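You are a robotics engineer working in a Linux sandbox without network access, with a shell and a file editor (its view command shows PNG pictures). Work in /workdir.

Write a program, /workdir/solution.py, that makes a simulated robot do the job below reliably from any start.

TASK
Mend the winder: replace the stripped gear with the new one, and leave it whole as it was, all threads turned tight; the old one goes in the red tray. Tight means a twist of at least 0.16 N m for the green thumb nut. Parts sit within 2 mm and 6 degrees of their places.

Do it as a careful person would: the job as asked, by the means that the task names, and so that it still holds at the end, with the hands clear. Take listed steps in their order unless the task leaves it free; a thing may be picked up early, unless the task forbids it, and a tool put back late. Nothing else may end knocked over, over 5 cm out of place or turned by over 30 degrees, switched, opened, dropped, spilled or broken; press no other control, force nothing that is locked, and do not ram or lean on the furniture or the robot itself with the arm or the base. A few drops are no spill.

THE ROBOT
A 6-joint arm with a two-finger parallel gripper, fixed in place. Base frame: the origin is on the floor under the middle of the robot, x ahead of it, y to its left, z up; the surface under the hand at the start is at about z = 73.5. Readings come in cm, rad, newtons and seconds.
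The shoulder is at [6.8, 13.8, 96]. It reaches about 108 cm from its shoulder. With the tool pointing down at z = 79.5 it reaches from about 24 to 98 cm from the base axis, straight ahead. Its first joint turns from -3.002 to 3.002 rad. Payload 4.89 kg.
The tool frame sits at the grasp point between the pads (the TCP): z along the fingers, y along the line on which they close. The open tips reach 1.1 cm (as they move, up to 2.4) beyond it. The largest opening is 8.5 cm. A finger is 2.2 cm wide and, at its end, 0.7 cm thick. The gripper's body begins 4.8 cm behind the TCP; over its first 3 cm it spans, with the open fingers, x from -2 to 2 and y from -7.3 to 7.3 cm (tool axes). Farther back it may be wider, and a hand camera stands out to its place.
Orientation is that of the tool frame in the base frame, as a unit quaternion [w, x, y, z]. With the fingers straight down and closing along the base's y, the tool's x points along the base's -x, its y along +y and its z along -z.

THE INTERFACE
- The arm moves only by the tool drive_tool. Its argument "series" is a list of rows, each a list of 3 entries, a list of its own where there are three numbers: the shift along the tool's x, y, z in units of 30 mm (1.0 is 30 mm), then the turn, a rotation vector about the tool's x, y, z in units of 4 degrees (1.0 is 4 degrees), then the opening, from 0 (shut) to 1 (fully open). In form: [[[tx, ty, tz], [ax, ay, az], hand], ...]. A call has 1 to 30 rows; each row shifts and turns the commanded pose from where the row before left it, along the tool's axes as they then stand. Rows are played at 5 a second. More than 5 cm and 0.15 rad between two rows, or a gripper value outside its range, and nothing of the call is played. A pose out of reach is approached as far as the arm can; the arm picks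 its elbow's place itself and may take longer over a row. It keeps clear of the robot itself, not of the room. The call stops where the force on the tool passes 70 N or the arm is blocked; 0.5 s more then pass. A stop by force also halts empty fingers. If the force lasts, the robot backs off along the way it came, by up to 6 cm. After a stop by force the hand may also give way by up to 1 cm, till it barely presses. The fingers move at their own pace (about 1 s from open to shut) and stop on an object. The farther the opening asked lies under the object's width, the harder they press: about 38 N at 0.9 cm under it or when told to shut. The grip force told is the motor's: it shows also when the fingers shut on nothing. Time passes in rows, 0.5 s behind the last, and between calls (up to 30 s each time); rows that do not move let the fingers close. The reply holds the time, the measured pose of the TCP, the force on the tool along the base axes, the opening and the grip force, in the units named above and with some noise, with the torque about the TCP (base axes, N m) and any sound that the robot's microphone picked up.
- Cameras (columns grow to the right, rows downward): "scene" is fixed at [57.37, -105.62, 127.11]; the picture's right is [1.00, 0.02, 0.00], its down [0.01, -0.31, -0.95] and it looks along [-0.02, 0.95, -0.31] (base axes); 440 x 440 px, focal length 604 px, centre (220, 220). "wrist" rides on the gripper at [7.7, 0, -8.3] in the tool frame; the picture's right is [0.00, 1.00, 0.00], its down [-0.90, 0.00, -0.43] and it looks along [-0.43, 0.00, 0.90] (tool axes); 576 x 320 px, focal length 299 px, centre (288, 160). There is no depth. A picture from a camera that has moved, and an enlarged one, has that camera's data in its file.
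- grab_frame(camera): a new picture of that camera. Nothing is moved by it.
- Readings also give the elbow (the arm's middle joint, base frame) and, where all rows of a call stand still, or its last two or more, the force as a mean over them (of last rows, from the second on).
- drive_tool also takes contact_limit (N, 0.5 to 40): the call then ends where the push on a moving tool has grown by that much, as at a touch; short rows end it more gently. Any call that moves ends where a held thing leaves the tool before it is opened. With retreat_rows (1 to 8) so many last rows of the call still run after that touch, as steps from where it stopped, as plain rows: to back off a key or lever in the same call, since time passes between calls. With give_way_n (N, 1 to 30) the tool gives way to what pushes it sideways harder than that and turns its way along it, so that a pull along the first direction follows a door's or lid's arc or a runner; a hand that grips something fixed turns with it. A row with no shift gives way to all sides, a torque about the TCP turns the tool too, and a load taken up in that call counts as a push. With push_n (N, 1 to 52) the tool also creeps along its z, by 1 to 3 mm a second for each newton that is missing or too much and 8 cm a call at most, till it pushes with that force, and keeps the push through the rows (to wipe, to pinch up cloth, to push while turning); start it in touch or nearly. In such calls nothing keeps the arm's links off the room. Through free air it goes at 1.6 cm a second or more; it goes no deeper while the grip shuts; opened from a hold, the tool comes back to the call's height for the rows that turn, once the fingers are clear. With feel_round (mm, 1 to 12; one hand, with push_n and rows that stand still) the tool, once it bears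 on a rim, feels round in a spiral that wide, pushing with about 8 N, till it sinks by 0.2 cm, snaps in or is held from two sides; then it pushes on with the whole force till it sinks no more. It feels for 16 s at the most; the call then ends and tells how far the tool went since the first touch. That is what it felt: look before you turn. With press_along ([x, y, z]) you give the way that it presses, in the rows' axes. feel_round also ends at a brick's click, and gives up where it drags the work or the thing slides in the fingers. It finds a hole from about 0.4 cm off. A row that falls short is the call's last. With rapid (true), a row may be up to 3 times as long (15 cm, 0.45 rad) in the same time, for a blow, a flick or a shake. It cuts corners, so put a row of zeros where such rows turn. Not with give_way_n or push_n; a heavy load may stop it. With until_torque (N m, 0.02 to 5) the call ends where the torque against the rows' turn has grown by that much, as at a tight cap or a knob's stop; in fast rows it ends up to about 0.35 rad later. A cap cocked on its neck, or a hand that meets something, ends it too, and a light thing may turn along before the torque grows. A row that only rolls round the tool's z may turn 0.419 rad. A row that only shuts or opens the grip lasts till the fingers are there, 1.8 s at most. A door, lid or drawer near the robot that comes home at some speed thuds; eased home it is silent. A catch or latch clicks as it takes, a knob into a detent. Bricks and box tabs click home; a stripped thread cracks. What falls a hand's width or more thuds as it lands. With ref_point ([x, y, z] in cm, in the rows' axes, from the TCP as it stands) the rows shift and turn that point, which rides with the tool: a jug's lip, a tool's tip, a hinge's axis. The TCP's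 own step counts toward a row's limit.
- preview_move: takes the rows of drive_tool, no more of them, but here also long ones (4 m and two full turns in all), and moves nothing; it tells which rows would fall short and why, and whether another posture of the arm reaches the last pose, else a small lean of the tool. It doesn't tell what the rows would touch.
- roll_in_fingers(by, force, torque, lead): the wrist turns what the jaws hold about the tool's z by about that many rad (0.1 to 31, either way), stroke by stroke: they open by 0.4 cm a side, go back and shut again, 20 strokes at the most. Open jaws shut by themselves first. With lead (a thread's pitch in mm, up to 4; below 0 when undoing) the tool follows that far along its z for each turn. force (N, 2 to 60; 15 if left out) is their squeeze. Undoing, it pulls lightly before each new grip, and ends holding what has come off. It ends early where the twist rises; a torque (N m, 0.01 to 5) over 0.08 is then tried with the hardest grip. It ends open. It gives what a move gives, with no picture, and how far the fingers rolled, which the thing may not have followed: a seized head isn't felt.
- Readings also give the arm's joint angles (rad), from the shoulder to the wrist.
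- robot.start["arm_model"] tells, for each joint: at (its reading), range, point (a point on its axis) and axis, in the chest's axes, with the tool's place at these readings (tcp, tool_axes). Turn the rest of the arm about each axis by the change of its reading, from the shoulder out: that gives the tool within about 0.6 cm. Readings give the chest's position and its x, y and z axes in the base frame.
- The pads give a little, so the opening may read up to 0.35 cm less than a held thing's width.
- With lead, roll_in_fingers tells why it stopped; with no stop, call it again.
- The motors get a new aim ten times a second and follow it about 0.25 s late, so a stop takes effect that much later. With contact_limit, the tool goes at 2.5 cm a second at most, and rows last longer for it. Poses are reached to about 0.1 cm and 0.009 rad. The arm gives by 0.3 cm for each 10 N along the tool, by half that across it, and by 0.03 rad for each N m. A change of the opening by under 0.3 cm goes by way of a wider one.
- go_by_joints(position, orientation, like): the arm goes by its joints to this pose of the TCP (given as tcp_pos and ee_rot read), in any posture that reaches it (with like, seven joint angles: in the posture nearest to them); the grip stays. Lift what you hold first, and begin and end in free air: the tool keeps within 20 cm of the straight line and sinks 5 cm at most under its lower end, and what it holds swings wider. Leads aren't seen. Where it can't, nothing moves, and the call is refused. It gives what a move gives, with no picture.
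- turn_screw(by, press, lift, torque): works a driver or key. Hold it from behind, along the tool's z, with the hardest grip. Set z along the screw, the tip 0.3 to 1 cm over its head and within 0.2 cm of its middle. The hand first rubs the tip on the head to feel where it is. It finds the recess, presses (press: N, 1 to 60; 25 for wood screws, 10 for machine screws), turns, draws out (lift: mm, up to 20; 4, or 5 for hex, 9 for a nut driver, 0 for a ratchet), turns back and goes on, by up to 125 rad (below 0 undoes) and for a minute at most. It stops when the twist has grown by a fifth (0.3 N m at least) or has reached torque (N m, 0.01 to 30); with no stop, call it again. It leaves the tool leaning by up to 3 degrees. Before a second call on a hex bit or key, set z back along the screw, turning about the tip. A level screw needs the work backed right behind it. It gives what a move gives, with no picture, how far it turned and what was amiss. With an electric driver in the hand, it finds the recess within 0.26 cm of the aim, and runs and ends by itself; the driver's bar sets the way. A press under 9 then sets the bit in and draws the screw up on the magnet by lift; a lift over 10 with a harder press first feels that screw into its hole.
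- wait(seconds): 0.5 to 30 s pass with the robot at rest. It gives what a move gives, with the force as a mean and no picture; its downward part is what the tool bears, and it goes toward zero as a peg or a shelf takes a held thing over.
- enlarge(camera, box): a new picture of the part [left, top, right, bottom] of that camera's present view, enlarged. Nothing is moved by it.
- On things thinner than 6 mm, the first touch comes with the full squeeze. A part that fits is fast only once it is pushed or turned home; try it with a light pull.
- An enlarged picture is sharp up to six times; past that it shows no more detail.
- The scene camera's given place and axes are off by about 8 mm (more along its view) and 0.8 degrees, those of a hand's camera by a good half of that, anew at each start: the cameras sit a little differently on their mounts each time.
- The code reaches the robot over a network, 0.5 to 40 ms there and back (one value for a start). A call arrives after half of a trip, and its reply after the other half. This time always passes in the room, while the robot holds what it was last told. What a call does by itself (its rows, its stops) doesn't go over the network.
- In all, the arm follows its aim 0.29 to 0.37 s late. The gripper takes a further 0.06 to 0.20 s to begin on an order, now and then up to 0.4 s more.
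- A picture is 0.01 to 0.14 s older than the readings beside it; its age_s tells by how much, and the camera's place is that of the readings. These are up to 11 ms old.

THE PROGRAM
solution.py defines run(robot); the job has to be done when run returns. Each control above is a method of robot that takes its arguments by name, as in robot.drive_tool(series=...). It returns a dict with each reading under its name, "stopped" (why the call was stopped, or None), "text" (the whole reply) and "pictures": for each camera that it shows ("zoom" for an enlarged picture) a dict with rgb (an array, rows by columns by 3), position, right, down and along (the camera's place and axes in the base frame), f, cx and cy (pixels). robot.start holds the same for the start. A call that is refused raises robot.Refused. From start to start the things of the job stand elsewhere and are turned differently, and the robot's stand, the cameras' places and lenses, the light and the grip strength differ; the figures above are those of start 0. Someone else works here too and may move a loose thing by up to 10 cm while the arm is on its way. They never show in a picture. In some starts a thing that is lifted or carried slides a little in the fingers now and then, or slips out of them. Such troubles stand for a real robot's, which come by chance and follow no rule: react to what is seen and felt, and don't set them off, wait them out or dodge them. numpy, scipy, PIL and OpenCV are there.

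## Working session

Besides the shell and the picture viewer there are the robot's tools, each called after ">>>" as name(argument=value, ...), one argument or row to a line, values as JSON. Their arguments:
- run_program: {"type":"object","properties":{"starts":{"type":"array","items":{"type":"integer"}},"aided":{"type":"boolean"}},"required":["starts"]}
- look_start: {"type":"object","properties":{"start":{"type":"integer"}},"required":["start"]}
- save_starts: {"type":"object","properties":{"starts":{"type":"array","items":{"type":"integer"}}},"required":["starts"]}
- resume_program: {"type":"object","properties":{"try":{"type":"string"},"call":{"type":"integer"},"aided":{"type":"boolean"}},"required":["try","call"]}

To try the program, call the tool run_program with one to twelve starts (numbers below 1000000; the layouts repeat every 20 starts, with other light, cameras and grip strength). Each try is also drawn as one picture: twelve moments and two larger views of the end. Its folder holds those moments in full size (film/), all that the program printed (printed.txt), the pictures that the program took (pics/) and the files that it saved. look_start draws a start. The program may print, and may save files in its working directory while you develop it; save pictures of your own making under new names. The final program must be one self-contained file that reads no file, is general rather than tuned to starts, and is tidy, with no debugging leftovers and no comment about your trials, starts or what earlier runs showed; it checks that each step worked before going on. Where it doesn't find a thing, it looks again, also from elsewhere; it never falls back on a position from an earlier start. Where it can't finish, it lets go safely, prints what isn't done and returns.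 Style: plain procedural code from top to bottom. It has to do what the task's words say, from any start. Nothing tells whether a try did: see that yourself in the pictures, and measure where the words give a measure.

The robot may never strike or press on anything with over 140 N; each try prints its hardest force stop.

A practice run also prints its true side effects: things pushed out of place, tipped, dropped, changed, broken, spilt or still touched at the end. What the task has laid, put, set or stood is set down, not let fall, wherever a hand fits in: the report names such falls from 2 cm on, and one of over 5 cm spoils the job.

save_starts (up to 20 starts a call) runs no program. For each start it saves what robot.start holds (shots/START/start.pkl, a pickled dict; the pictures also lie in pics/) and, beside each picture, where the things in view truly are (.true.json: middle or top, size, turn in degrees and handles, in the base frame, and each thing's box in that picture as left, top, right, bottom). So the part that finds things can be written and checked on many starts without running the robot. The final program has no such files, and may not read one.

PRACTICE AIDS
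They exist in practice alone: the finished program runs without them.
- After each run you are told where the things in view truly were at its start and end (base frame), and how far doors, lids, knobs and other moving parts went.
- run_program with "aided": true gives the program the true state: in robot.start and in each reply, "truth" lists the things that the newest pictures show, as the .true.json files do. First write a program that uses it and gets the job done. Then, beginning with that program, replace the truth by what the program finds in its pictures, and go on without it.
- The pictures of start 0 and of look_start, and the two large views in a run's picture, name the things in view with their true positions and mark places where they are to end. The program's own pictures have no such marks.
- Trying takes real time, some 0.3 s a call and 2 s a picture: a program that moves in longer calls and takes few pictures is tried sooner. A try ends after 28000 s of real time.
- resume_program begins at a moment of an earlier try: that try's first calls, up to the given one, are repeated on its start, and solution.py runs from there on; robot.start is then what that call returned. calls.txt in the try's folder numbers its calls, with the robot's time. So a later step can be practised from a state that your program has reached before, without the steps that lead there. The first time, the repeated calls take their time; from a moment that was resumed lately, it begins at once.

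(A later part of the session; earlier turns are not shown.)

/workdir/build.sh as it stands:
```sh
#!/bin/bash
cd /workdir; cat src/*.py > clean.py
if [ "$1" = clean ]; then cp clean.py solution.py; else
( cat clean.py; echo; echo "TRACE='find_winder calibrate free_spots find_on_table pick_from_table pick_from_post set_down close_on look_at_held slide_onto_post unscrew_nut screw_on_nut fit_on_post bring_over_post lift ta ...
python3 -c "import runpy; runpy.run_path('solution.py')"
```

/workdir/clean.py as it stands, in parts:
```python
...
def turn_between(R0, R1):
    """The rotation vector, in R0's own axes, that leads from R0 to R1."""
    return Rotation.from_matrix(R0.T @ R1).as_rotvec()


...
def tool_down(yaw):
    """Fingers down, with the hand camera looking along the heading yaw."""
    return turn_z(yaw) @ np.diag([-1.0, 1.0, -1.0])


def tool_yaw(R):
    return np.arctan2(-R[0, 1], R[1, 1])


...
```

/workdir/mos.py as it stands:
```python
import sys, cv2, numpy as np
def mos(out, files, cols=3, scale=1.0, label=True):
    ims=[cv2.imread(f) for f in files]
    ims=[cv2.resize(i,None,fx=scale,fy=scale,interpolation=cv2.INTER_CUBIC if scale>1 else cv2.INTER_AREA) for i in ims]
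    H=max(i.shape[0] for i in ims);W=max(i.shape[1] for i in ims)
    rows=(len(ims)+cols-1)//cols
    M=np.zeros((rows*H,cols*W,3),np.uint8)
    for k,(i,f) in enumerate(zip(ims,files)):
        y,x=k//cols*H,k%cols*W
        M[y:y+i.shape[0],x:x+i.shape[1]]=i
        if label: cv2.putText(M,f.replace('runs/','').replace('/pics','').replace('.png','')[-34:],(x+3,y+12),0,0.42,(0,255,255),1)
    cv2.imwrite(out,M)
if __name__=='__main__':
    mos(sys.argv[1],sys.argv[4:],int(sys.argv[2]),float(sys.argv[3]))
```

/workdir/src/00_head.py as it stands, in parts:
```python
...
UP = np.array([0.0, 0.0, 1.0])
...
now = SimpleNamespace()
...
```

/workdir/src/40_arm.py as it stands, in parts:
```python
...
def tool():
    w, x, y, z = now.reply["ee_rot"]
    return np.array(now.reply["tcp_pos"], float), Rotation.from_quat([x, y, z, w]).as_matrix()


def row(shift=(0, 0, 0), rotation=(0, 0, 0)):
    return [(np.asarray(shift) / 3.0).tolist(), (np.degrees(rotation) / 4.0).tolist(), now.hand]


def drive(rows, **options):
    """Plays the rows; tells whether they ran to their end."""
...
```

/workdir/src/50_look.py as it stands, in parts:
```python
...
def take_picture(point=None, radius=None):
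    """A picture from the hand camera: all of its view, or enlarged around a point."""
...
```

```bash
cd /workdir && cat src/40_arm.py src/50_look.py src/60_winder.py
```

```text
# ---------------------------------------------------------------- moving the arm

def tool():
    w, x, y, z = now.reply["ee_rot"]
    return np.array(now.reply["tcp_pos"], float), Rotation.from_quat([x, y, z, w]).as_matrix()


def row(shift=(0, 0, 0), rotation=(0, 0, 0)):
    return [(np.asarray(shift) / 3.0).tolist(), (np.degrees(rotation) / 4.0).tolist(), now.hand]


def drive(rows, **options):
    """Plays the rows; tells whether they ran to their end."""
    for first in range(0, len(rows), 30):
        now.reply = now.robot.drive_tool(series=rows[first:first + 30], **options)
        if now.reply["stopped"]:
            return False
    return True


def turn_to(goal):
    """The turn about the vertical to the goal, the way round that the last joint allows."""
    place, axes = tool()
    swing = wrap(np.arctan2(goal[0][1], goal[0][0]) - np.arctan2(place[1], place[0]))
    wrist = now.reply["joint angles"][-1] + swing
    return wrist - wrap(wrist - (tool_yaw(goal[1]) - tool_yaw(axes)))


def move(goal, step=3.0, **options):
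    """Goes straight to the pose, by step cm a row, and comes to rest there."""
    place, axes = tool()
    yaw = turn_to(goal)
    lean = turn_between(turn_z(yaw) @ axes, goal[1])
    n = int(max(np.linalg.norm(goal[0] - place) / step, (abs(yaw) + np.linalg.norm(lean)) / 0.14)) + 1
    way = [turn_z(yaw * k / n) @ axes @ turn(lean * k / n) for k in range(n + 1)]
    rows = [row(a.T @ (goal[0] - place) / n, turn_between(a, b)) for a, b in zip(way, way[1:])]
    return drive(rows + [row(), row()], **options)


def settle(goal, within=0.05):
    """Goes to the pose and corrects what the joints' friction leaves over."""
    for _ in range(7):
        if np.linalg.norm(tool()[0] - goal[0]) < within and np.linalg.norm(turn_between(tool()[1], goal[1])) < 0.009:
            return
        move(goal, 2.0)


def go_to_height(z, step=2.0, **options):
    place, axes = tool()
    return move((at_height(place, z), axes), step, **options)


def travel(goal, step=3.0):
    """Goes to the pose by a way that leads over the winder and all loose parts."""
    z = max(tool()[0][2], goal[0][2], now.table + CLEAR_HEIGHT)
    if tool()[0][2] < z - 1:
        go_to_height(min(z, max(now.table + CLEAR_HEIGHT, tool()[0][2])) if z < goal[0][2] + 0.01 else z, step)
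    arrived = move((at_height(goal[0], max(goal[0][2], now.table + CLEAR_HEIGHT)), goal[1]), step)
    if arrived and goal[0][2] < now.table + CLEAR_HEIGHT:
        arrived = move(goal, min(step, 1.5), contact_limit=12)
    return arrived


def set_opening(opening):
    now.hand = float(np.clip(opening / FULL_OPENING, 0, 1))
    if abs(now.reply["opening"] - opening) > 0.15:
        drive([row()])
        drive([row(), row()])


def in_reach(goal):
    """Whether the arm gets to the pose with a little to spare."""
    place, axes = tool()
    farther = goal[0] + 2.0 * heading(np.arctan2(goal[0][1], goal[0][0]))
    yaw = turn_to(goal)
    turned = turn_z(yaw) @ axes
    rows = [row(rotation=axes.T @ UP * yaw), row(turned.T @ (farther - place), turn_between(turned, goal[1]))]
    return "would fall short" not in now.robot.preview_move(series=rows)["text"]


# ---------------------------------------------------------------- looking

def take_picture(point=None, radius=None):
    """A picture from the hand camera: all of its view, or enlarged around a point."""
    if point is None:
        shot = now.robot.grab_frame(camera="wrist")["pictures"]["wrist"]
    else:
        view = dict(tool=tool(), f=CAMERA_FOCUS, centre=CAMERA_CENTRE)
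        half = np.clip(radius * pixels_per_cm(view, point), 27, 160) * np.array([1.8, 1.0])
        middle = np.clip(project(view, point), half, 2 * CAMERA_CENTRE - half)
        box = [int(round(v)) for v in np.r_[middle - half, middle + half]]
        shot = now.robot.enlarge(camera="wrist", box=box)["pictures"]["zoom"]
    axes = Rotation.from_matrix(np.c_[shot["right"], shot["down"], shot["along"]] @ CAMERA_AXES.T).as_matrix()
    picture = dict(rgb=shot["rgb"], f=shot["f"], centre=np.array([shot["cx"], shot["cy"]]),
                   tool=(tool()[0], axes), opening=now.reply["opening"],
                   smooth=cv2.GaussianBlur(shot["rgb"].astype(np.float32), (0, 0), 0.9))
    picture["field"] = edge_field(picture)
    return picture


def look_from(point, yaw, height, back, lean=0.0):
    """Puts the camera height cm over the table and back cm short of the point, or as near as it gets."""
    axes = tool_down(yaw) @ turn([0, -lean, 0])
    place = at_height(point, now.table + height) - back * heading(yaw) - axes @ CAMERA_PLACE
    for _ in range(20):
        if in_reach((place, axes)):
            break
        distance = np.linalg.norm(place[:2])
        place[:2] *= 1 + (2.5 if distance < 55 else -2.5) / distance
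    travel((place, axes))


def coloured(rgb, colour):
    """Which pixels have this colour, once the light's tint is taken out."""
    r, g, b = np.moveaxis((rgb + 4.0) * now.balance, -1, 0)
    if colour == "green":
        return (g > 1.25 * r) & (g > 1.3 * b)
    if colour == "purple":
        return (r > 1.3 * g) & (b > 1.15 * g)
    if colour == "red":
        return (r > 1.7 * g) & (r > 1.7 * b) & (b < 1.25 * g)
    if colour == "olive":
        return (r > 1.45 * b) & (g > 1.3 * b) & (r > 0.98 * g) & (r < 1.45 * g)
    if colour == "cream":
        return (r > 0.98 * b) & (r < 1.1 * g) & (g < 1.3 * b) & (g > 0.85 * np.median(g))
    return (b > 1.1 * r) & (g < 0.68 * np.median(g))


def spots_of(picture, colour, z, areas):
    """Points at height z under the patches of this colour whose area (cm2) lies within the range."""
    mask = cv2.morphologyEx(coloured(picture["smooth"], colour).astype(np.uint8), cv2.MORPH_CLOSE, np.ones((3, 3)))
    count, _, stats, centres = cv2.connectedComponentsWithStats(mask)
    spots = []
    for k in range(1, count):
        spot = point_at(picture, centres[k] + 0.5, z)
        if areas[0] < stats[k, cv2.CC_STAT_AREA] / pixels_per_cm(picture, spot) ** 2 < areas[1]:
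            spots.append(spot)
    return spots


def upright_poses(shape, place, step):
    period = shape.get("period", 2 * np.pi)
    return [(place, turn_z(a)) for a in np.linspace(0, period, int(period / step) + 1, endpoint=False)]


def best_fit(picture, shape, poses, reach, grain, freedom):
    """The best pose within reach of those given, and its agreement with the picture."""
    fits = [refine(picture, shape, pose, freedom, (max(1.5 * grain, 0.14), 0.1, 0.06, 0.05))
            for pose in search(picture, shape, poses, reach, grain)]
    return max(((pose, agreement(picture, shape, pose)) for pose in fits), key=lambda fit: fit[1],
               default=(poses[0], 0.0))


def shows_colour(picture, shape, pose):
    """Whether a fair part of the shape's edges lie at its own colour."""
    edges = visible_edges(picture, shape, pose)
    if len(edges) < 25:
        return False
    mask = cv2.dilate(coloured(picture["smooth"], shape["colour"]).astype(np.uint8), np.ones((7, 7)))
    return sample(mask, drawn(picture, edges, pose)[0][None]).mean() > 0.4


# ---------------------------------------------------------------- the winder and the table

ON_TABLE = (0.3, 0.3, 1e-4, 1e-5, 1e-5, 0.1)


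def find_winder():
    """The rough pose of the base plate, with its origin on the table under the post."""
    set_opening(FULL_OPENING)
    go_to_height(max(tool()[0][2], now.table + SURVEY_HEIGHT))
    for distance, bearing in ((54, 0), (54, -0.6), (54, 0.6), (42, 0), (72, 0), (54, -1.2), (54, 1.2)):
        move((at_height(distance * heading(bearing), now.table + SURVEY_HEIGHT), tool_down(bearing)))
        whole = take_picture()
        spots = spots_of(whole, "green", now.table + POST_TIP, (1.5, 16))
        for spot in sorted(spots, key=lambda spot: np.linalg.norm(spot[:2]))[:5]:
            foot = at_height(spot, now.table)
            picture = take_picture(foot, 14)
            pose, score = best_fit(picture, PLATE, upright_poses(PLATE, foot, 0.035), 1.6, 0.2,
                                   (0.5, 0.5, 0.3, 0.004, 0.004, 0.1))
            if score > 0.35:
                return pose[0], turn_z(yaw_of(pose[1]))
    raise Trouble("the winder was not found")


def calibrate(plate):
    """Fits the camera's mount and the plate's pose to views of the plate from all round."""
    middle = plate[0] + 3.6 * plate[1][:, 0]
    pictures, pairs = [], []
    for yaw, lean in ((0, 0), (-1.3, 0), (-2.5, 0), (-1.2, -0.3), (0, 0.25), (0.8, 0)):
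        look_from(middle, now.front + yaw, 25, 25 * np.tan(0.3 + lean), lean)
        picture = take_picture(middle, 11)
        pose, score = best_fit(picture, PLATE, [nudged(plate, np.r_[np.zeros(5), a]) for a in (-0.02, 0, 0.02)],
                               1.8, 0.1, (0.5, 0.5, 0.5, 0.01, 0.01, 0.05))
        if score > 0.4:
            pictures.append(picture)
            pairs.append(edge_pairs(picture, PLATE, pose, 0.08))
    if len(pictures) < 4:
        raise Trouble("the winder's base plate could not be measured")

    def pose_of(x):
        return nudged(plate, np.r_[x[6:9], 0, 0, x[9]])

    def errors(x):
        return np.concatenate([0.15 * misfit(picture, pair, pose_of(x), x[:6]) for picture, pair in zip(pictures, pairs)]
                              + [x[:3] / 5, x[3:6] / 0.1])

    x = np.r_[now.mount, np.zeros(4)]
    for _ in range(2):
        x = least_squares(errors, x, loss="soft_l1", f_scale=0.1, x_scale="jac").x
        now.mount = x[:6]
        pairs = [edge_pairs(picture, PLATE, pose_of(x), 0.08) for picture in pictures]
    if np.median([agreement(picture, PLATE, pose_of(x)) for picture in pictures]) < 0.35:
        raise Trouble("the views of the winder's base plate do not agree")
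    return pose_of(x)


def by_winder(along, across):
    """A point on the table, from the post: to the robot's right, and away from the robot."""
    return now.post + along * heading(now.front - np.pi / 2) + across * heading(now.front)


def survey():
    """A picture of the winder and the table round it."""
    look_from(now.post, now.front, SURVEY_HEIGHT + 7, 21)
    return take_picture()


def learn_table_colour(picture):
    """Balances the colours so that the table round the base plate has its usual tint."""
    around = np.array([by_winder(3 + 14 * np.cos(a), 8 * np.sin(a)) for a in np.linspace(0, 2 * np.pi, 60)])
    colour = np.median(sample(picture["smooth"], project(picture, around)[None])[0], axis=0) + 4
    now.balance = np.array([0.88, 1.0, 1.11]) * colour[1] / colour


def free_spots(part, yaw):
    """Bare places on the table for this part, between the winder and the robot; the handiest first."""
    picture = survey()
    grain = 0.5
    along, across = np.meshgrid(np.arange(-32, 32, grain), np.arange(-26, 8, grain))
    points = by_winder(along[..., None], across[..., None])
    logs = np.log((sample(picture["smooth"], project(picture, points)) + 4) * now.balance / [0.88, 1.0, 1.11])
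    steps = cv2.morphologyEx(logs.mean(2), cv2.MORPH_GRADIENT, np.ones((3, 3)))
    bare = in_sight(picture, points) & (np.ptp(logs, axis=2) < 0.16) & (steps < 0.14)
    bare &= logs.mean(2) > np.median(logs.mean(2)[bare]) - 0.45
    room = cv2.distanceTransform(np.pad(bare, 1).astype(np.uint8), cv2.DIST_L2, 5)[1:-1, 1:-1] * grain
    if part is CRANK:
        ends = np.array([np.sin(now.front - yaw), np.cos(now.front - yaw)]) * 4.5 / grain
        grid = np.dstack(np.indices(room.shape)[::-1]) + 0.5
        room = np.minimum.reduce([room, sample(room, grid + ends), sample(room, grid - ends)])
    else:
        room = room - max(part["radius"] - 2.0, 0)
    distance = np.hypot(along, across)
    cost = distance + 4 * np.maximum(6.0 - room, 0)
    cost[(room < 3.5) | (distance < 11.5) | (across > -1) | (np.linalg.norm(points[..., :2], axis=2) < 38)] = np.inf
    spots = []
    while np.isfinite(cost).any() and len(spots) < 3:
        spots.append(points[np.unravel_index(cost.argmin(), cost.shape)])
        cost[np.linalg.norm(points - spots[-1], axis=2) < 7] = np.inf
    if not spots:
        raise Trouble(f"there is no room on the table for the {part['name']}")
    return spots


def fit_on_table(shape, spot, reach):
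    """The pose of the shape standing near the spot, from an enlarged picture; None if it is not there."""
    foot = at_height(spot, now.table)
    picture = take_picture(foot + UP * shape["height"] / 2, 0.8 * shape["radius"] + reach + 0.8)
    grain = 0.1 if shape["radius"] < 4 else 0.2
    pose, score = best_fit(picture, shape, upright_poses(shape, foot, 1.2 * grain / shape["radius"]), reach, grain, ON_TABLE)
    return pose if score > 0.4 and shows_colour(picture, shape, pose) else None


def find_on_table(shape):
    """Looks for the thing where it was last seen, then farther and farther round the winder."""
    last = now.places.get(shape["name"])
    views = [] if last is None else [(last[0], 0, 33, 12)]
    views += [(by_winder(along, across), yaw, SURVEY_HEIGHT + 7, 21) for along, across, yaw in (
        (0, 0, 0), (20, -6, -0.5), (-15, -6, 0.3), (5, -14, 0), (25, 0, -1.2))]
    near = now.post if last is None else last[0]
    area = np.pi * shape["radius"] ** 2 if shape is not CRANK else 22.0
    for point, yaw, height, back in views:
        look_from(point, now.front + yaw, height, back)
        spots = spots_of(take_picture(), shape["colour"], now.table + shape["height"] / 2, (0.2 * area, 2.6 * area))
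        for spot in sorted(spots, key=lambda spot: np.linalg.norm((spot - near)[:2]))[:4]:
            pose = fit_on_table(shape, spot, 1.0 + 0.25 * shape["radius"])
            if pose is not None:
                now.places[shape["name"]] = pose
                return pose
    raise Trouble(f"the {shape['name']} was not found")
```

```bash
cd /workdir && cat src/70_parts.py src/90_run.py debug.py ov.py
```

```text
# ---------------------------------------------------------------- handling the parts

def seat_of(part):
    return now.post + part["seat"] * UP, turn_z(now.key)


def fit_on_post(part, picture=None):
    """The part's pose on the post, measured, and its agreement with the picture."""
    seat = seat_of(part)
    if picture is None:
        look_from(now.post, now.front, 25, 10)
        picture = take_picture(seat[0] + UP * part["height"] / 2, 0.7 * part["radius"] + 1.5)
    poses = upright_poses(part, seat[0], 0.1 / part["radius"])
    pose, score = best_fit(picture, part, poses, 0.9, 0.08, (0.02, 0.02, 0.3, 0.01, 0.01, 0.1))
    return pose, score if shows_colour(picture, part, pose) else 0.0


def holding(part):
    return abs(now.reply["opening"] - part["width"]) < 0.4 and now.reply["finger_force"] > 8


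def held_pose():
    return compose(tool(), now.grip)


def tool_for(pose):
    """The tool's pose that brings the held part to this pose."""
    return compose(pose, inverse(now.grip))


def grasp_of(part, pose, lean=0.0):
    """The tool's pose for gripping the part, with the camera on the side of the robot."""
    yaw = now.front
    if part is CRANK:
        yaw = now.front - np.pi / 4 + wrap(yaw_of(pose[1]) - now.front + np.pi / 4, np.pi)
    if lean:
        yaw = np.arctan2(pose[0][1], pose[0][0])
    axes = tool_down(yaw) @ turn([0, -lean, 0])
    tips = pose[0] + UP * (part["tips"] + 0.6 * np.sin(lean))
    return tips - axes @ [0.5 if lean else 0.0, 0, tip_reach(part["width"])], axes


def close_on(part, pose, grasp):
    """Lowers the open fingers round the part and shuts them; tells whether they hold it."""
    if not move((grasp[0] + 0.15 * UP, grasp[1]), 0.4, contact_limit=6):
        return False
    settle(grasp)
    set_opening(part["width"] - 1.2)
    place, axes = compose(inverse(tool()), pose)
    now.grip = place * [1, 0, 1], axes
    now.held = part
    return holding(part)


def let_go():
    """Opens the fingers a little and rises clear."""
    set_opening(now.reply["opening"] + 1.6)
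    now.held = None
    go_to_height(max(tool()[0][2] + 2, now.table + CLEAR_HEIGHT), 1.5)


def look_at_held(part):
    """Measures how the part sits in the fingers; tells whether it is there and well held."""
    if not holding(part):
        return False
    pose = held_pose()
    picture = take_picture(pose[0] + UP * part["height"] / 2, 0.6 * part["radius"] + 2.0)
    axes = picture["tool"][1]
    pose = compose(picture["tool"], now.grip)
    loose = (0.15, 0.15, 0.15, 0.03, 0.03, 0.1)
    fit, score = best_fit(picture, part, [pose], 0.15, 0.05, loose)
    if score < 0.5:
        pivot = picture["tool"][0] + axes[:, 2] * 1.5
        poses = []
        for pitch in np.arange(-0.24, 0.25, 0.06):
            for yaw in np.arange(-0.12, 0.13, 0.06):
                for drop in (0, 0.4, 0.8):
                    R = turn(axes[:, 1] * pitch) @ turn(pose[1][:, 2] * yaw)
                    poses.append((pivot + R @ (pose[0] - pivot) - drop * UP, R @ pose[1]))
        fit, score = max((fit, score), best_fit(picture, part, poses, 0.8, 0.08, loose), key=lambda entry: entry[1])
    if score < 0.35:
        return False
    now.grip = compose(inverse(picture["tool"]), fit)
    return True


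def lift(part):
    """Raises the held part until it is clear of the post's tip; tells whether it came along."""
    rise = now.table + POST_TIP + 1.5 - held_pose()[0][2]
    go_to_height(tool()[0][2] + rise, 0.5, contact_limit=20)
    return holding(part) and held_pose()[0][2] > now.table + POST_TIP + 0.7


def pick_from_table(part):
    """Finds the part, grips it and lifts it; tells whether that worked."""
    set_opening(FULL_OPENING)
    pose = find_on_table(part)
    lean = next((a for a in (0, 0.25, 0.35, 0.45, 0.55, 0.65) if in_reach(grasp_of(part, pose, a))), None)
    if lean is None:
        raise Trouble(f"the {part['name']} is out of reach")
    set_opening(part["width"] + 2.0)
    hover = (part["height"] - part["tips"] + 1.2) * UP
    grasp = grasp_of(part, pose, lean)
    if not travel((grasp[0] + hover, grasp[1])):
        return False
    picture = take_picture(pose[0] + UP * part["height"] / 2, 0.6 * part["radius"] + 2.0)
    poses = [nudged(pose, np.r_[np.zeros(5), a]) for a in (-0.06, -0.03, 0, 0.03, 0.06)]
    pose, score = best_fit(picture, part, poses, 0.5, 0.06, ON_TABLE)
    if score < 0.4:
        return False
    now.places[part["name"]] = pose
    grasp = grasp_of(part, pose, lean)
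    settle((grasp[0] + hover, grasp[1]), 0.12)
    if not (close_on(part, pose, grasp) and lift(part)):
        let_go()
        return False
    if lean:
        set_aside(part)
    return not lean


def pick_from_post(part):
    """Grips the part on the post and draws it off; tells whether that worked."""
    pose = seat_of(part)
    grasp = grasp_of(part, pose)
    set_opening(part["width"] + 2.0)
    above = at_height(grasp[0], now.table + POST_TIP + 4.0), grasp[1]
    travel(above)
    settle(above, 0.12)
    if close_on(part, pose, grasp) and lift(part):
        return True
    let_go()
    return False


def set_down(part, pose):
    """Carries the held part over the pose and lowers it till it stands; tells whether it did so there."""
    goal = tool_for(pose)
    travel((goal[0] + 1.0 * UP, goal[1]), 2.0)
    if holding(part) and tool()[0][2] < goal[0][2] + 1.4:
        move((goal[0] - 0.6 * UP, goal[1]), 0.08, contact_limit=4)
    if holding(part) and held_pose()[0][2] > pose[0][2] + 1.0:
        return False
    now.places[part["name"]] = held_pose()[0], pose[1]
    let_go()
    return True


def set_aside(part, spots=None):
    """Stands the held part on a free place of the table."""
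    for spot in spots or free_spots(part, now.key):
        yaw = yaw_of(held_pose()[1]) + (0 if part is CRANK else now.front - tool_yaw(tool()[1]))
        if set_down(part, (spot, turn_z(yaw))):
            return
    raise Trouble(f"the {part['name']} could not be set down")


def bring_over_post(part, yaw):
    """Holds the part upright just over the post's tip; tells whether it is still well held."""
    pose = now.post + (POST_TIP + 0.8) * UP, turn_z(yaw)
    move(tool_for((pose[0] + 0.7 * UP, pose[1])), 2.0)
    for _ in range(4):
        before = now.grip
        if not look_at_held(part):
            return False
        moved = np.linalg.norm(before[0] - now.grip[0]) + 2 * np.linalg.norm(turn_between(before[1], now.grip[1]))
        settle(tool_for(pose), 0.04)
        if moved < 0.12:
            break
    return True


def slide_onto_post(part):
    """Lowers the held part down the post to its seat; tells whether it got there."""
    seat = seat_of(part)
    yaw = yaw_of(held_pose()[1])
    yaw += wrap(now.key - yaw, part["period"])
    if not bring_over_post(part, yaw):
        return False
    for height, step in ((POST_TIP - 0.8, 0.08), (part["seat"] + 1.2, 0.3), (part["seat"] - 0.3, 0.08)):
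        if not move(tool_for((now.post + height * UP, turn_z(yaw))), step, contact_limit=8):
            break
    return holding(part) and held_pose()[0][2] < seat[0][2] + 0.2


def unscrew_nut():
    pose = seat_of(NUT)
    grasp = grasp_of(NUT, pose)
    set_opening(NUT["width"] + 1.6)
    travel((grasp[0] + 3 * UP, grasp[1]))
    settle((grasp[0] + 3 * UP, grasp[1]), 0.12)
    if not close_on(NUT, pose, grasp):
        raise Trouble("the thumb nut could not be gripped")
    for _ in range(8):
        now.reply = now.robot.roll_in_fingers(by=-31, force=30, lead=-PITCH_MM)
        if holding(NUT):
            return
    raise Trouble("the thumb nut did not come off")


def screw_on_nut():
    if not bring_over_post(NUT, yaw_of(held_pose()[1])):
        return False
    move(tool_for((now.post + (POST_TIP - 0.5) * UP, turn_z(yaw_of(held_pose()[1])))), 0.08, contact_limit=4)
    drive([row()] * 6, push_n=4)
    for _ in range(6):
        now.reply = now.robot.roll_in_fingers(by=31, force=20, torque=NUT_TORQUE, lead=PITCH_MM)
        if now.reply["stopped"]:
            break
    let_go()
    return True


# ---------------------------------------------------------------- the job

def run(robot):
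    now.__dict__.update(robot=robot, reply=robot.start, hand=1.0, held=None, mount=np.zeros(6),
                        balance=np.ones(3), table=TABLE_ABOUT, places={})
    plate = find_winder()
    now.front = wrap(yaw_of(plate[1]) + np.pi / 2 - np.arctan2(plate[0][1], plate[0][0]), np.pi) + np.arctan2(plate[0][1], plate[0][0])
    plate = calibrate(plate)
    now.post, now.table, now.key = plate[0], plate[0][2], yaw_of(plate[1])
    learn_table_colour(survey())
    fit_on_post(CRANK)
    spots = free_spots(NUT, now.key)
    unscrew_nut()
    go_to_height(tool()[0][2] + 2, 0.5)
    move((tool()[0], tool_down(now.front)))
    set_aside(NUT, spots)
    for part in (CRANK, DRUM):
        spots = free_spots(part, now.key)
        assert pick_from_post(part)
        look_at_held(part)
        set_aside(part, spots)
    set_opening(FULL_OPENING)
    tray = find_on_table(TRAY)
    assert pick_from_post(OLD_GEAR)
    look_at_held(OLD_GEAR)
    set_down(OLD_GEAR, (tray[0] + 0.4 * UP, turn_z(now.key)))
    for part in (NEW_GEAR, DRUM, CRANK):
        for _ in range(4):
            if pick_from_table(part):
                break
        assert slide_onto_post(part)
        let_go()
        fit_on_post(part)
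    for _ in range(4):
        if pick_from_table(NUT):
            break
    assert screw_on_nut()
    fit_on_post(NUT)


# ================= development logging
import pickle as _pk, time as _time
from PIL import Image as _Im
np.set_printoptions(precision=2, suppress=True, linewidth=200)
_D = SimpleNamespace(n=0, depth=0, truth={})
def _fmt(v):
    if isinstance(v, dict): return v.get('name', 'pic')
    if isinstance(v, tuple) and len(v) == 2 and isinstance(v[1], np.ndarray) and v[1].shape == (3, 3):
        return '<%s y%.1f t%.1f>' % (np.round(v[0], 2), np.degrees(yaw_of(v[1])), np.degrees(min(tilt_of(v[1]), np.pi - tilt_of(v[1]))))
    if isinstance(v, (tuple, list)): return '(' + ' '.join(_fmt(x) for x in v[:4]) + ')'
    if isinstance(v, float): return '%.2f' % v
    return str(v)
def _log(*a): print('  ' * _D.depth + ' '.join(str(x) for x in a))
def _trace(name):
    f = globals()[name]
    def g(*a, **k):
        _log('>', name, _fmt(a), 't=%s call=%d' % (now.reply['clock'], _D.calls)); _D.depth += 1
        try: r = f(*a, **k)
        finally: _D.depth -= 1
        _log('<', name, _fmt(r)); return r
    globals()[name] = g
_TN = {'thumb nut': 'green thumb nut', 'crank': 'hand crank', 'drum': 'string drum'}
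_bf = best_fit
def best_fit(picture, shape, poses, *a, **k):
    t = _time.time(); r = _bf(picture, shape, poses, *a, **k); _D.n += 1
    tr = _D.truth.get(_TN.get(shape['name'], shape['name']))
    _log('fit%03d' % _D.n, shape['name'], _fmt(r[0]), 'score %.2f' % r[1], '%.1fs' % (_time.time() - t),
         'TRUE %s foot %s y%s t%s' % (tr['centre'][:2], tr['foot_top_z'][0], tr['yaw'], tr['tilt']) if tr else '')
    _pk.dump(dict(picture={q: v for q, v in picture.items() if q not in ('smooth', 'field')}, name=shape['name'], poses=poses, a=a, k=k,
                  result=r, mount=now.mount, balance=now.balance, truth=tr), open('fit%03d.pkl' % _D.n, 'wb'))
    return r
class _Spy:
    def __init__(s, r): s.r = r; s.start = r.start; s.Refused = r.Refused
    def __getattr__(s, name):
        def call(**k):
            r = getattr(s.r, name)(**k); _D.calls += 1
            if name in ('grab_frame', 'enlarge'): _D.truth = {t['name']: t for t in r.get('truth', []) if 'centre' in t}
            if 'tcp_pos' in r:
                extra = [l for l in r['text'].split('\n') if l.split(':')[0] not in ('clock', 'tcp_pos', 'ee_rot', 'wrist_force', 'wrist_torque', 'opening', 'finger_force', 'joint angles', 'elbow', 'chest position', 'chest axes', "joints allow a turn about the tool's z of", 'mean force')]
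                opts = {q: v for q, v in k.items() if q != 'series'}
                if extra or opts or np.linalg.norm(r['wrist_force']) > 4:
                    _log('#%d' % _D.calls, name, opts, r['tcp_pos'], 'F', r.get('mean force', r['wrist_force']), 'T', r['wrist_torque'], 'open', r['opening'], r['finger_force'], [e[:110] for e in extra])
            return r
        return call
for _n in TRACE:
    if _n in globals(): _trace(_n)
_run = run
def run(robot):
    _D.calls = 0; t = _time.time()
    try: _run(_Spy(robot))
    finally:
        print('mount', now.mount[:3], np.degrees(now.mount[3:]), 'post', getattr(now, 'post', None), 'real s', round(_time.time() - t))
import sys,runpy,pickle,numpy as np,cv2
from PIL import Image
np.set_printoptions(precision=3,suppress=True,linewidth=170)
exec(open('/workdir/clean.py').read())
SH={s['name']:s for s in list(globals().values()) if isinstance(s,dict) and 'edges' in s}
def loadfit(f):
    d=pickle.load(open(f,'rb'));p=d['picture'];now.mount=d['mount'];now.balance=d['balance']
    p['smooth']=cv2.GaussianBlur(p['rgb'].astype('f4'),(0,0),0.9);p['field']=edge_field(p);return d
def overlay(p,items,k=1.0,text=''):
    im=cv2.resize(p['rgb'],None,fx=k,fy=k,interpolation=cv2.INTER_CUBIC)
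    for sh,pose in items:
        e=visible_edges(p,sh,pose)
        if len(e):
            for u,v in drawn(p,e,pose)[0]: cv2.circle(im,(int((u*k-.5)*16),int((v*k-.5)*16)),10,(255,255,0),-1,cv2.LINE_AA,4)
    cv2.putText(im,text,(3,12),0,0.45,(255,60,60),1); return im
def sheet(ims,cols,out='/workdir/v/a.png'):
    ims=list(ims)+[ims[0]*0]*(-len(ims)%cols)
    Image.fromarray(np.vstack([np.hstack(ims[i:i+cols]) for i in range(0,len(ims),cols)])).save(out)
if __name__=='__main__':
    ims=[]
    for f in sys.argv[3:]:
        d=loadfit(f);ims.append(overlay(d['picture'],[(SH[d['name']],d['result'][0])],float(sys.argv[2]),f.replace('runs/','')+' %.2f'%d['result'][1]))
    sheet(ims,int(sys.argv[1]))
```

```bash
cd /workdir && cat runs/008_start0/printed.txt | tail -60; ls runs/008_start0 runs/008_start0/film; tail -20 runs/008_start0/calls.txt | cut -c1-250
```

```text
  fit010 drum <[56.36  2.78 85.58] y-45.0 t0.2> score 0.67 0.1s TRUE [56.4, 2.8] foot 85.5 y-45.0 t0
< look_at_held True
> set_down (drum <[45.14 10.47 73.57] y-44.9 t0.0>) t=361.1 call=103
  #106 drive_tool {'contact_limit': 12} [45.15, 10.57, 77.21] F [-0.04, 0.1, -0.23] T [0.0, 0.0, 0.0] open 4.19 38.0 []
  #107 drive_tool {'contact_limit': 4} [45.2, 10.66, 76.08] F [-0.4, -0.1, -0.3] T [-0.04, 0.01, -0.03] open 4.19 38.0 ['stopped in row 17: the force on the tool changed by as much as was asked; the commanded pose now lies on the r']
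< set_down True
> find_on_table (red tray) t=382.3 call=112
  fit011 red tray <[48.13 25.18 73.57] y134.6 t0.0> score 0.79 1.4s 
< find_on_table <[48.13 25.18 73.57] y134.6 t0.0>
> pick_from_post (stripped gear) t=386.6 call=117
  #121 drive_tool {'contact_limit': 12} [56.39, 2.85, 88.09] F [-0.02, 0.0, 0.19] T [-0.03, 0.01, -0.02] open 4.53 0.0 []
  > close_on (stripped gear <[56.45  2.68 76.57] y-45.3 t0.0> <[56.45  2.68 79.98] y-135.0 t0.0>) t=400.0 call=125
    #126 drive_tool {'contact_limit': 6} [56.41, 2.73, 80.01] F [-0.13, 0.29, -0.06] T [-0.04, 0.02, 0.0] open 4.53 0.0 []
  < close_on True
  > lift (stripped gear) t=416.1 call=135
    #136 drive_tool {'contact_limit': 20} [56.41, 2.61, 88.88] F [-0.07, -0.08, -0.31] T [0.02, 0.0, 0.02] open 2.46 38.2 []
  < lift True
< pick_from_post True
> look_at_held (stripped gear) t=421.0 call=136
  fit012 stripped gear <[56.33  2.5  85.6 ] y-45.3 t0.1> score 0.58 0.1s TRUE [56.4, 2.6] foot 85.5 y-45.0 t0
< look_at_held True
> set_down (stripped gear <[48.13 25.18 73.97] y-45.3 t0.0>) t=421.0 call=137
  #139 drive_tool {'contact_limit': 12} [48.12, 25.35, 78.35] F [-0.33, -0.13, -0.17] T [-0.02, 0.02, 0.0] open 2.46 37.9 []
  #140 drive_tool {'contact_limit': 4} [48.1, 25.25, 77.33] F [-0.8, 0.2, 0.8] T [-0.02, -0.02, 0.03] open 2.46 37.7 ['stopped in row 16: the force on the tool changed by as much as was asked; the commanded pose now lies on the r']
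< set_down True
> pick_from_table (new gear) t=438.9 call=143
  > find_on_table (new gear) t=441.3 call=145
    fit013 new gear <[73.36 -8.89 73.57] y78.6 t0.0> score 0.81 1.1s TRUE [73.4, -8.7] foot 73.5 y-101.0 t0
  < find_on_table <[73.36 -8.89 73.57] y78.6 t0.0>
  #155 drive_tool {'contact_limit': 12} [73.09, -9.18, 79.98] F [-0.14, -0.14, -0.28] T [-0.01, -0.02, 0.0] open 4.53 0.0 []
  fit014 new gear <[73.42 -8.78 73.57] y78.6 t0.0> score 0.77 0.4s TRUE [73.4, -8.7] foot 73.5 y-101.0 t0
  > close_on (new gear <[73.42 -8.78 73.57] y78.6 t0.0> <[73.42 -8.78 76.98] y-135.0 t0.0>) t=459.9 call=157
    #158 drive_tool {'contact_limit': 6} [73.38, -8.78, 77.0] F [-0.02, -0.11, -0.16] T [-0.02, 0.0, -0.01] open 4.53 0.1 []
  < close_on True
  > lift (new gear) t=464.8 call=160
    #161 drive_tool {'contact_limit': 20} [73.55, -8.78, 89.05] F [-0.08, 0.01, -0.18] T [-0.03, -0.02, 0.0] open 2.48 38.1 []
  < lift True
< pick_from_table True
> slide_onto_post (new gear) t=470.6 call=161
  > bring_over_post (new gear 0.78) t=470.6 call=161
    > look_at_held (new gear) t=473.9 call=162
      fit015 new gear <[56.21  2.68 85.64] y45.1 t1.1> score 0.59 0.1s TRUE [56.3, 2.7] foot 85.5 y-135.0 t0
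    < look_at_held True
  < bring_over_post True
  #171 drive_tool {'contact_limit': 8} [56.27, 2.57, 86.57] F [0.52, 0.35, -0.02] T [0.03, -0.04, 0.0] open 2.48 38.1 []
  #172 drive_tool {'contact_limit': 8} [56.33, 2.57, 86.1] F [-0.1, 0.4, 0.6] T [0.01, 0.01, 0.0] open 2.48 37.7 ['stopped in row 4: the force on the tool changed by as much as was asked; the commanded pose now lies on the ro']
< slide_onto_post False
mount [ 0.15 -0.18 -0.62] [0.03 0.49 0.3 ] post [56.45  2.68 73.57] real s 500
Traceback (most recent call last):
  File "solution.py", line 937, in run
    try: _run(_Spy(robot))
         ~~~~^^^^^^^^^^^^^
  File "solution.py", line 876, in run
    assert slide_onto_post(part)
           ~~~~~~~~~~~~~~~^^^^^^
AssertionError
runs/008_start0:
calls.txt
film
film.png
fit001.pkl
fit002.pkl
fit003.pkl
fit004.pkl
fit005.pkl
fit006.pkl
fit007.pkl
fit008.pkl
fit009.pkl
fit010.pkl
fit011.pkl
fit012.pkl
fit013.pkl
fit014.pkl
fit015.pkl
pics
printed.txt
solution.py

runs/008_start0/film:
00_0s.png
01_12s.png
02_26s.png
03_47s.png
04_58s.png
05_197s.png
06_276s.png
07_306s.png
08_343s.png
09_405s.png
10_453s.png
11_489s.png
153 449.9 s drive_tool
154 453.4 s drive_tool
155 458.2 s drive_tool
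156 458.3 s enlarge
157 459.9 s drive_tool
158 462.3 s drive_tool
159 463.8 s drive_tool
160 464.8 s drive_tool
161 470.6 s drive_tool
162 473.9 s drive_tool
163 473.9 s enlarge
164 475.2 s drive_tool
165 476.5 s drive_tool
166 477.7 s drive_tool
167 479.0 s drive_tool
168 480.2 s drive_tool
169 481.4 s drive_tool
170 482.7 s drive_tool
171 487.9 s drive_tool
172 489.2 s drive_tool
```

```bash
cd /workdir && mkdir -p x && cat > x/e1.py <<'EOF'

def _state(robot):
    now.__dict__.update(robot=robot, reply=robot.start, hand=(2.46-1.2)/8.5, held=None, mount=np.r_[0.15,-0.18,-0.62,np.radians([0.03,0.49,0.3])],
                        balance=np.ones(3), table=73.57, places={}, post=np.array([56.45,2.68,73.57]), key=np.radians(-45.3), front=np.radians(44.7))
def show(tag):
    r=now.reply; print(tag, r['tcp_pos'], np.degrees(turn_between(tool_down(tool_yaw(tool()[1])), tool()[1])), 'F', r.get('mean force', r['wrist_force']), r['wrist_torque'], r['stopped'])
def _run(robot):
    _state(robot)
    show('start')
    robot.enlarge(camera='scene', box=[170,150,260,240])
    take_picture(now.post+9.5*UP, 3.5)
    for k in range(6):
        drive([row((0,0,0.05)), row(), row(), row()])
        show('step')
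    take_picture(now.post+9.5*UP, 3.5)
    for k in range(3):
        drive([row()]*10, push_n=8, give_way_n=1.5)
        print(now.reply['text'])
        show('push')
    take_picture(now.post+6*UP, 5)
EOF
./build.sh x/e1.py
```

```text
(no output)
```

>>> resume_program(
  try="008_start0",
  call=172,
  aided=true,
)

```text
start 0: the program ran to its end; ended at 505 s after 13 calls; force stops 0; side effects: tw gear is still touched; picture: runs/009_start0/film.png
truly, at the start (base frame, cm): new gear middle [73.4, -8.7, 74.8], turned -101.0 degrees; string drum middle [56.4, 2.7, 80.5], turned -45.0 degrees; hand crank middle [56.1, 3.0, 83.6], turned -45.0 degrees; green thumb nut middle [56.4, 2.7, 83.5], turned -45.0 degrees; stripped gear middle [56.4, 2.7, 77.8], turned -45.0 degrees; red tray top [47.9, 25.3, 73.9], turned -45.0 degrees; red tray middle [47.9, 25.3, 74.9], turned -45.0 degrees; winder leaflet middle [73.6, 26.3, 86.8], turned -49.0 degrees
truly, at the end (base frame, cm): new gear middle [56.5, 2.7, 83.9], turned -135.0 degrees; string drum middle [45.2, 10.7, 75.5], turned -45.0 degrees; hand crank middle [56.9, -14.0, 75.2], turned -44.0 degrees; green thumb nut middle [48.3, -5.2, 74.2], turned -44.0 degrees; stripped gear middle [48.3, 25.3, 75.2], turned -45.0 degrees; red tray top [47.9, 25.3, 73.9], turned -45.0 degrees; red tray middle [47.9, 25.3, 74.9], turned -45.0 degrees; winder leaflet middle [73.6, 26.3, 86.8], turned -49.0 degrees
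 [56.4, 2.64, 86.14] F [-1.01, -0.17, 5.46] T [0.02, 0.04, 0.0] open 2.49 38.3 []
step [56.4, 2.64, 86.14] [-0.29 -0.6   0.  ] F [-1.01, -0.17, 5.46] [0.02, 0.04, 0.0] None
#8 drive_tool {} [56.4, 2.64, 86.14] F [-1.23, 0.1, 5.11] T [0.01, 0.05, 0.02] open 2.49 38.0 []
step [56.4, 2.64, 86.14] [-0.29 -0.6   0.  ] F [-1.23, 0.1, 5.11] [0.01, 0.05, 0.02] None
#10 drive_tool {'push_n': 8, 'give_way_n': 1.5} [56.4, 2.63, 86.14] F [-0.24, 0.31, 7.66] T [0.04, 0.04, 0.0] open 2.49 38.3 []
clock: 500.1
tcp_pos: [56.4, 2.63, 86.14]
ee_rot: [0.006, -0.094, 0.996, 0.003]
wrist_force: [-1.3, 0.0, 8.2]
mean force: [-0.24, 0.31, 7.66]
wrist_torque: [0.04, 0.04, 0.0]
opening: 2.49
finger_force: 38.3
joint angles: [-0.222, 0.239, 0.0, 2.094, 2.34, 1.562, -0.408]
elbow: [16.11, -1.47, 137.34]
joints allow a turn about the tool's z of: [3.316, -2.618]
chest position: [-0.02, 0.0, 96.0]
chest axes: [[1.0, 0.0, 0.0002], [0.0, 1.0, 0.0], [-0.0002, 0.0, 1.0]]
push [56.4, 2.63, 86.14] [-0.28 -0.72  0.  ] F [-0.24, 0.31, 7.66] [0.04, 0.04, 0.0] None
#11 drive_tool {'push_n': 8, 'give_way_n': 1.5} [56.4, 2.63, 86.13] F [-1.35, 0.27, 7.52] T [0.01, 0.06, 0.05] open 2.49 37.6 []
clock: 502.7
tcp_pos: [56.4, 2.63, 86.13]
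ee_rot: [0.006, -0.094, 0.996, 0.003]
wrist_force: [-1.4, -0.3, 7.7]
mean force: [-1.35, 0.27, 7.52]
wrist_torque: [0.01, 0.06, 0.05]
opening: 2.49
finger_force: 37.6
joint angles: [-0.222, 0.239, 0.0, 2.094, 2.342, 1.562, -0.408]
elbow: [16.11, -1.47, 137.34]
joints allow a turn about the tool's z of: [3.316, -2.618]
chest position: [-0.02, 0.0, 96.0]
chest axes: [[1.0, 0.0, 0.0002], [0.0, 1.0, 0.0], [-0.0002, 0.0, 1.0]]
push [56.4, 2.63, 86.13] [-0.28 -0.72  0.  ] F [-1.35, 0.27, 7.52] [0.01, 0.06, 0.05] None
#12 drive_tool {'push_n': 8, 'give_way_n': 1.5} [56.4, 2.63, 86.13] F [-1.45, 0.23, 7.8] T [-0.01, 0.02, -0.02] open 2.49 37.6 []
clock: 505.3
tcp_pos: [56.4, 2.63, 86.13]
ee_rot: [0.006, -0.094, 0.996, 0.003]
wrist_force: [-1.5, -0.3, 7.8]
mean force: [-1.45, 0.23, 7.8]
wrist_torque: [-0.01, 0.02, -0.02]
opening: 2.49
finger_force: 37.6
joint angles: [-0.222, 0.239, 0.0, 2.094, 2.342, 1.562, -0.408]
elbow: [16.11, -1.47, 137.34]
joints allow a turn about the tool's z of: [3.316, -2.618]
chest position: [-0.02, 0.0, 96.0]
chest axes: [[1.0, 0.0, 0.0002], [0.0, 1.0, 0.0], [-0.0002, 0.0, 1.0]]
push [56.4, 2.63, 86.13] [-0.28 -0.72  0.  ] F [-1.45, 0.23, 7.8] [-0.01, 0.02, -0.02] None
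mount [ 0.15 -0.18 -0.62] [0.03 0.49 0.3 ] post [56.45  2.68 73.57] real s 31
```

```bash
cd /workdir && ls runs/009_start0/pics | tail; python3 mos.py v/a.png 2 1 $(ls runs/009_start0/pics/*.png | tail -4); head -8 runs/009_start0/printed.txt
```

```text
197_zoom.json
197_zoom.png
198_zoom.json
198_zoom.png
205_zoom.json
205_zoom.png
210_zoom.json
210_zoom.png
start [56.34, 2.58, 86.12] [-0.29 -0.6   0.  ] F [-0.2, 0.2, 0.5] [0.01, 0.01, -0.02] stopped in row 4: the force on the tool changed by as much as was asked; the commanded pose now lies on the row's line, as far along as the tool got
step [56.34, 2.58, 86.12] [-0.28 -0.72  0.  ] F [-0.63, 0.3, 2.65] [0.0, 0.0, -0.01] None
step [56.4, 2.64, 86.14] [-0.29 -0.6   0.  ] F [-1.02, -0.11, 3.03] [0.02, -0.01, -0.01] None
step [56.4, 2.64, 86.14] [-0.29 -0.6   0.  ] F [-0.32, -0.21, 2.62] [0.01, 0.0, 0.03] None
#6 drive_tool {} [56.4, 2.64, 86.14] F [-0.81, -0.01, 4.84] T [-0.01, 0.05, -0.01] open 2.49 37.8 []
step [56.4, 2.64, 86.14] [-0.29 -0.6   0.  ] F [-0.81, -0.01, 4.84] [-0.01, 0.05, -0.01] None
#7 drive_tool {} [56.4, 2.64, 86.14] F [-1.01, -0.17, 5.46] T [0.02, 0.04, 0.0] open 2.49 38.3 []
step [56.4, 2.64, 86.14] [-0.29 -0.6   0.  ] F [-1.01, -0.17, 5.46] [0.02, 0.04, 0.0] None
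```

View /workdir/v/a.png

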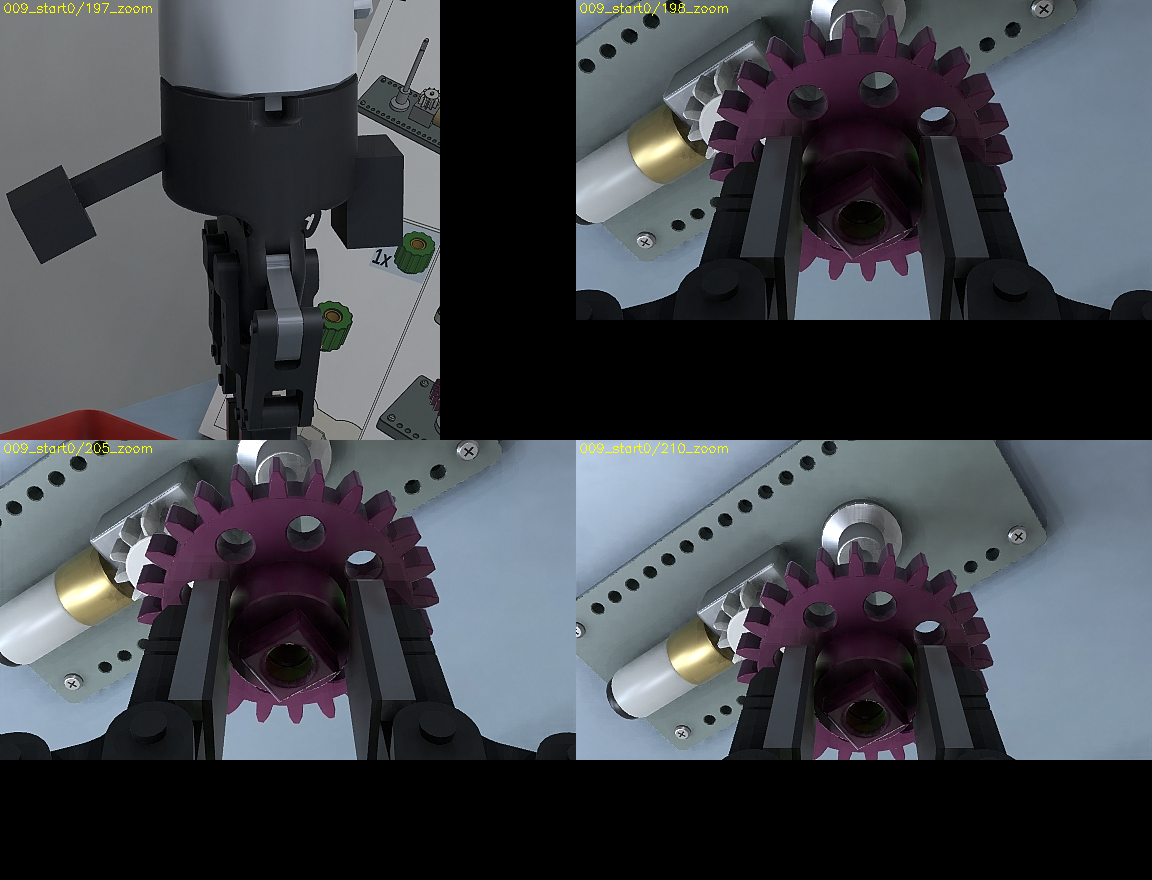

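```bash
cd /workdir && cat > x/base.py <<'EOF'

def _state(robot):
    now.__dict__.update(robot=robot, reply=robot.start, hand=(2.46-1.2)/8.5, held=None, mount=np.r_[0.15,-0.18,-0.62,np.radians([0.03,0.49,0.3])],
                        balance=np.ones(3), table=73.57, places={}, post=np.array([56.45,2.68,73.57]), key=np.radians(-45.3), front=np.radians(44.7))
def show(tag):
    r=now.reply; print(tag, r['clock'], r['tcp_pos'], np.degrees(turn_between(tool_down(tool_yaw(tool()[1])), tool()[1])), 'F', r.get('mean force', r['wrist_force']), r['wrist_torque'], r['stopped'])
EOF
cat x/base.py - > x/e.py <<'EOF'
def _run(robot):
    _state(robot)
    show('start')
    robot.enlarge(camera='scene', box=[170,230,260,320])
    drive([row()]*10, push_n=8, feel_round=2)
    print(now.reply['text'])
    show('push')
    robot.enlarge(camera='scene', box=[170,230,260,320])
    take_picture(now.post+6*UP, 5)
EOF
./build.sh x/e.py
```

```text
(no output)
```

>>> resume_program(
  try="008_start0",
  call=172,
  aided=true,
)

```text
start 0: the program ran to its end; ended at 496 s after 4 calls; force stops 0; side effects: tw gear is still touched; picture: runs/010_start0/film.png
truly, at the start (base frame, cm): new gear middle [73.4, -8.7, 74.8], turned -101.0 degrees; string drum middle [56.4, 2.7, 80.5], turned -45.0 degrees; hand crank middle [56.1, 3.0, 83.6], turned -45.0 degrees; green thumb nut middle [56.4, 2.7, 83.5], turned -45.0 degrees; stripped gear middle [56.4, 2.7, 77.8], turned -45.0 degrees; red tray top [47.9, 25.3, 73.9], turned -45.0 degrees; red tray middle [47.9, 25.3, 74.9], turned -45.0 degrees; winder leaflet middle [73.6, 26.3, 86.8], turned -49.0 degrees
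truly, at the end (base frame, cm): new gear middle [56.5, 2.7, 77.8], turned -135.0 degrees; string drum middle [45.2, 10.7, 75.5], turned -45.0 degrees; hand crank middle [56.9, -14.0, 75.2], turned -44.0 degrees; green thumb nut middle [48.3, -5.2, 74.2], turned -44.0 degrees; stripped gear middle [48.3, 25.3, 75.2], turned -45.0 degrees; red tray top [47.9, 25.3, 73.9], turned -45.0 degrees; red tray middle [47.9, 25.3, 74.9], turned -45.0 degrees; winder leaflet middle [73.6, 26.3, 86.8], turned -49.0 degrees
start 488.7 [56.34, 2.58, 86.12] [-0.29 -0.6   0.  ] F [-0.2, 0.2, 0.5] [0.01, 0.01, -0.02] stopped in row 4: the force on the tool changed by as much as was asked; the commanded pose now lies on the row's line, as far along as the tool got
#2 drive_tool {'push_n': 8, 'feel_round': 2} [56.36, 2.64, 80.04] F [-0.58, 0.29, 2.45] T [-0.02, 0.01, 0.02] open 2.49 37.5 ['the tool went since the first touch: [0.02, 0.07, -6.09]', 'stopped in row 10: it sank and bears again, or is held from two sides; the commanded pose is now the measured ']
clock: 496.1
tcp_pos: [56.36, 2.64, 80.04]
ee_rot: [0.004, -0.094, 0.996, 0.002]
wrist_force: [-1.3, -0.5, -0.4]
mean force: [-0.58, 0.29, 2.45]
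wrist_torque: [-0.02, 0.01, 0.02]
opening: 2.49
finger_force: 37.5
joint angles: [-0.22, 0.365, 0.0, 2.142, 2.512, 1.564, -0.408]
elbow: [20.8, -2.69, 135.45]
joints allow a turn about the tool's z of: [3.316, -2.618]
the tool went since the first touch: [0.02, 0.07, -6.09]
chest position: [0.0, 0.0, 96.0]
chest axes: [[1.0, 0.0, 0.0], [0.0, 1.0, 0.0], [0.0, 0.0, 1.0]]
stopped in row 10: it sank and bears again, or is held from two sides; the commanded pose is now the measured one
push 496.1 [56.36, 2.64, 80.04] [-0.19 -0.48  0.  ] F [-0.58, 0.29, 2.45] [-0.02, 0.01, 0.02] stopped in row 10: it sank and bears again, or is held from two sides; the commanded pose is now the measured one
mount [ 0.15 -0.18 -0.62] [0.03 0.49 0.3 ] post [56.45  2.68 73.57] real s 17
```

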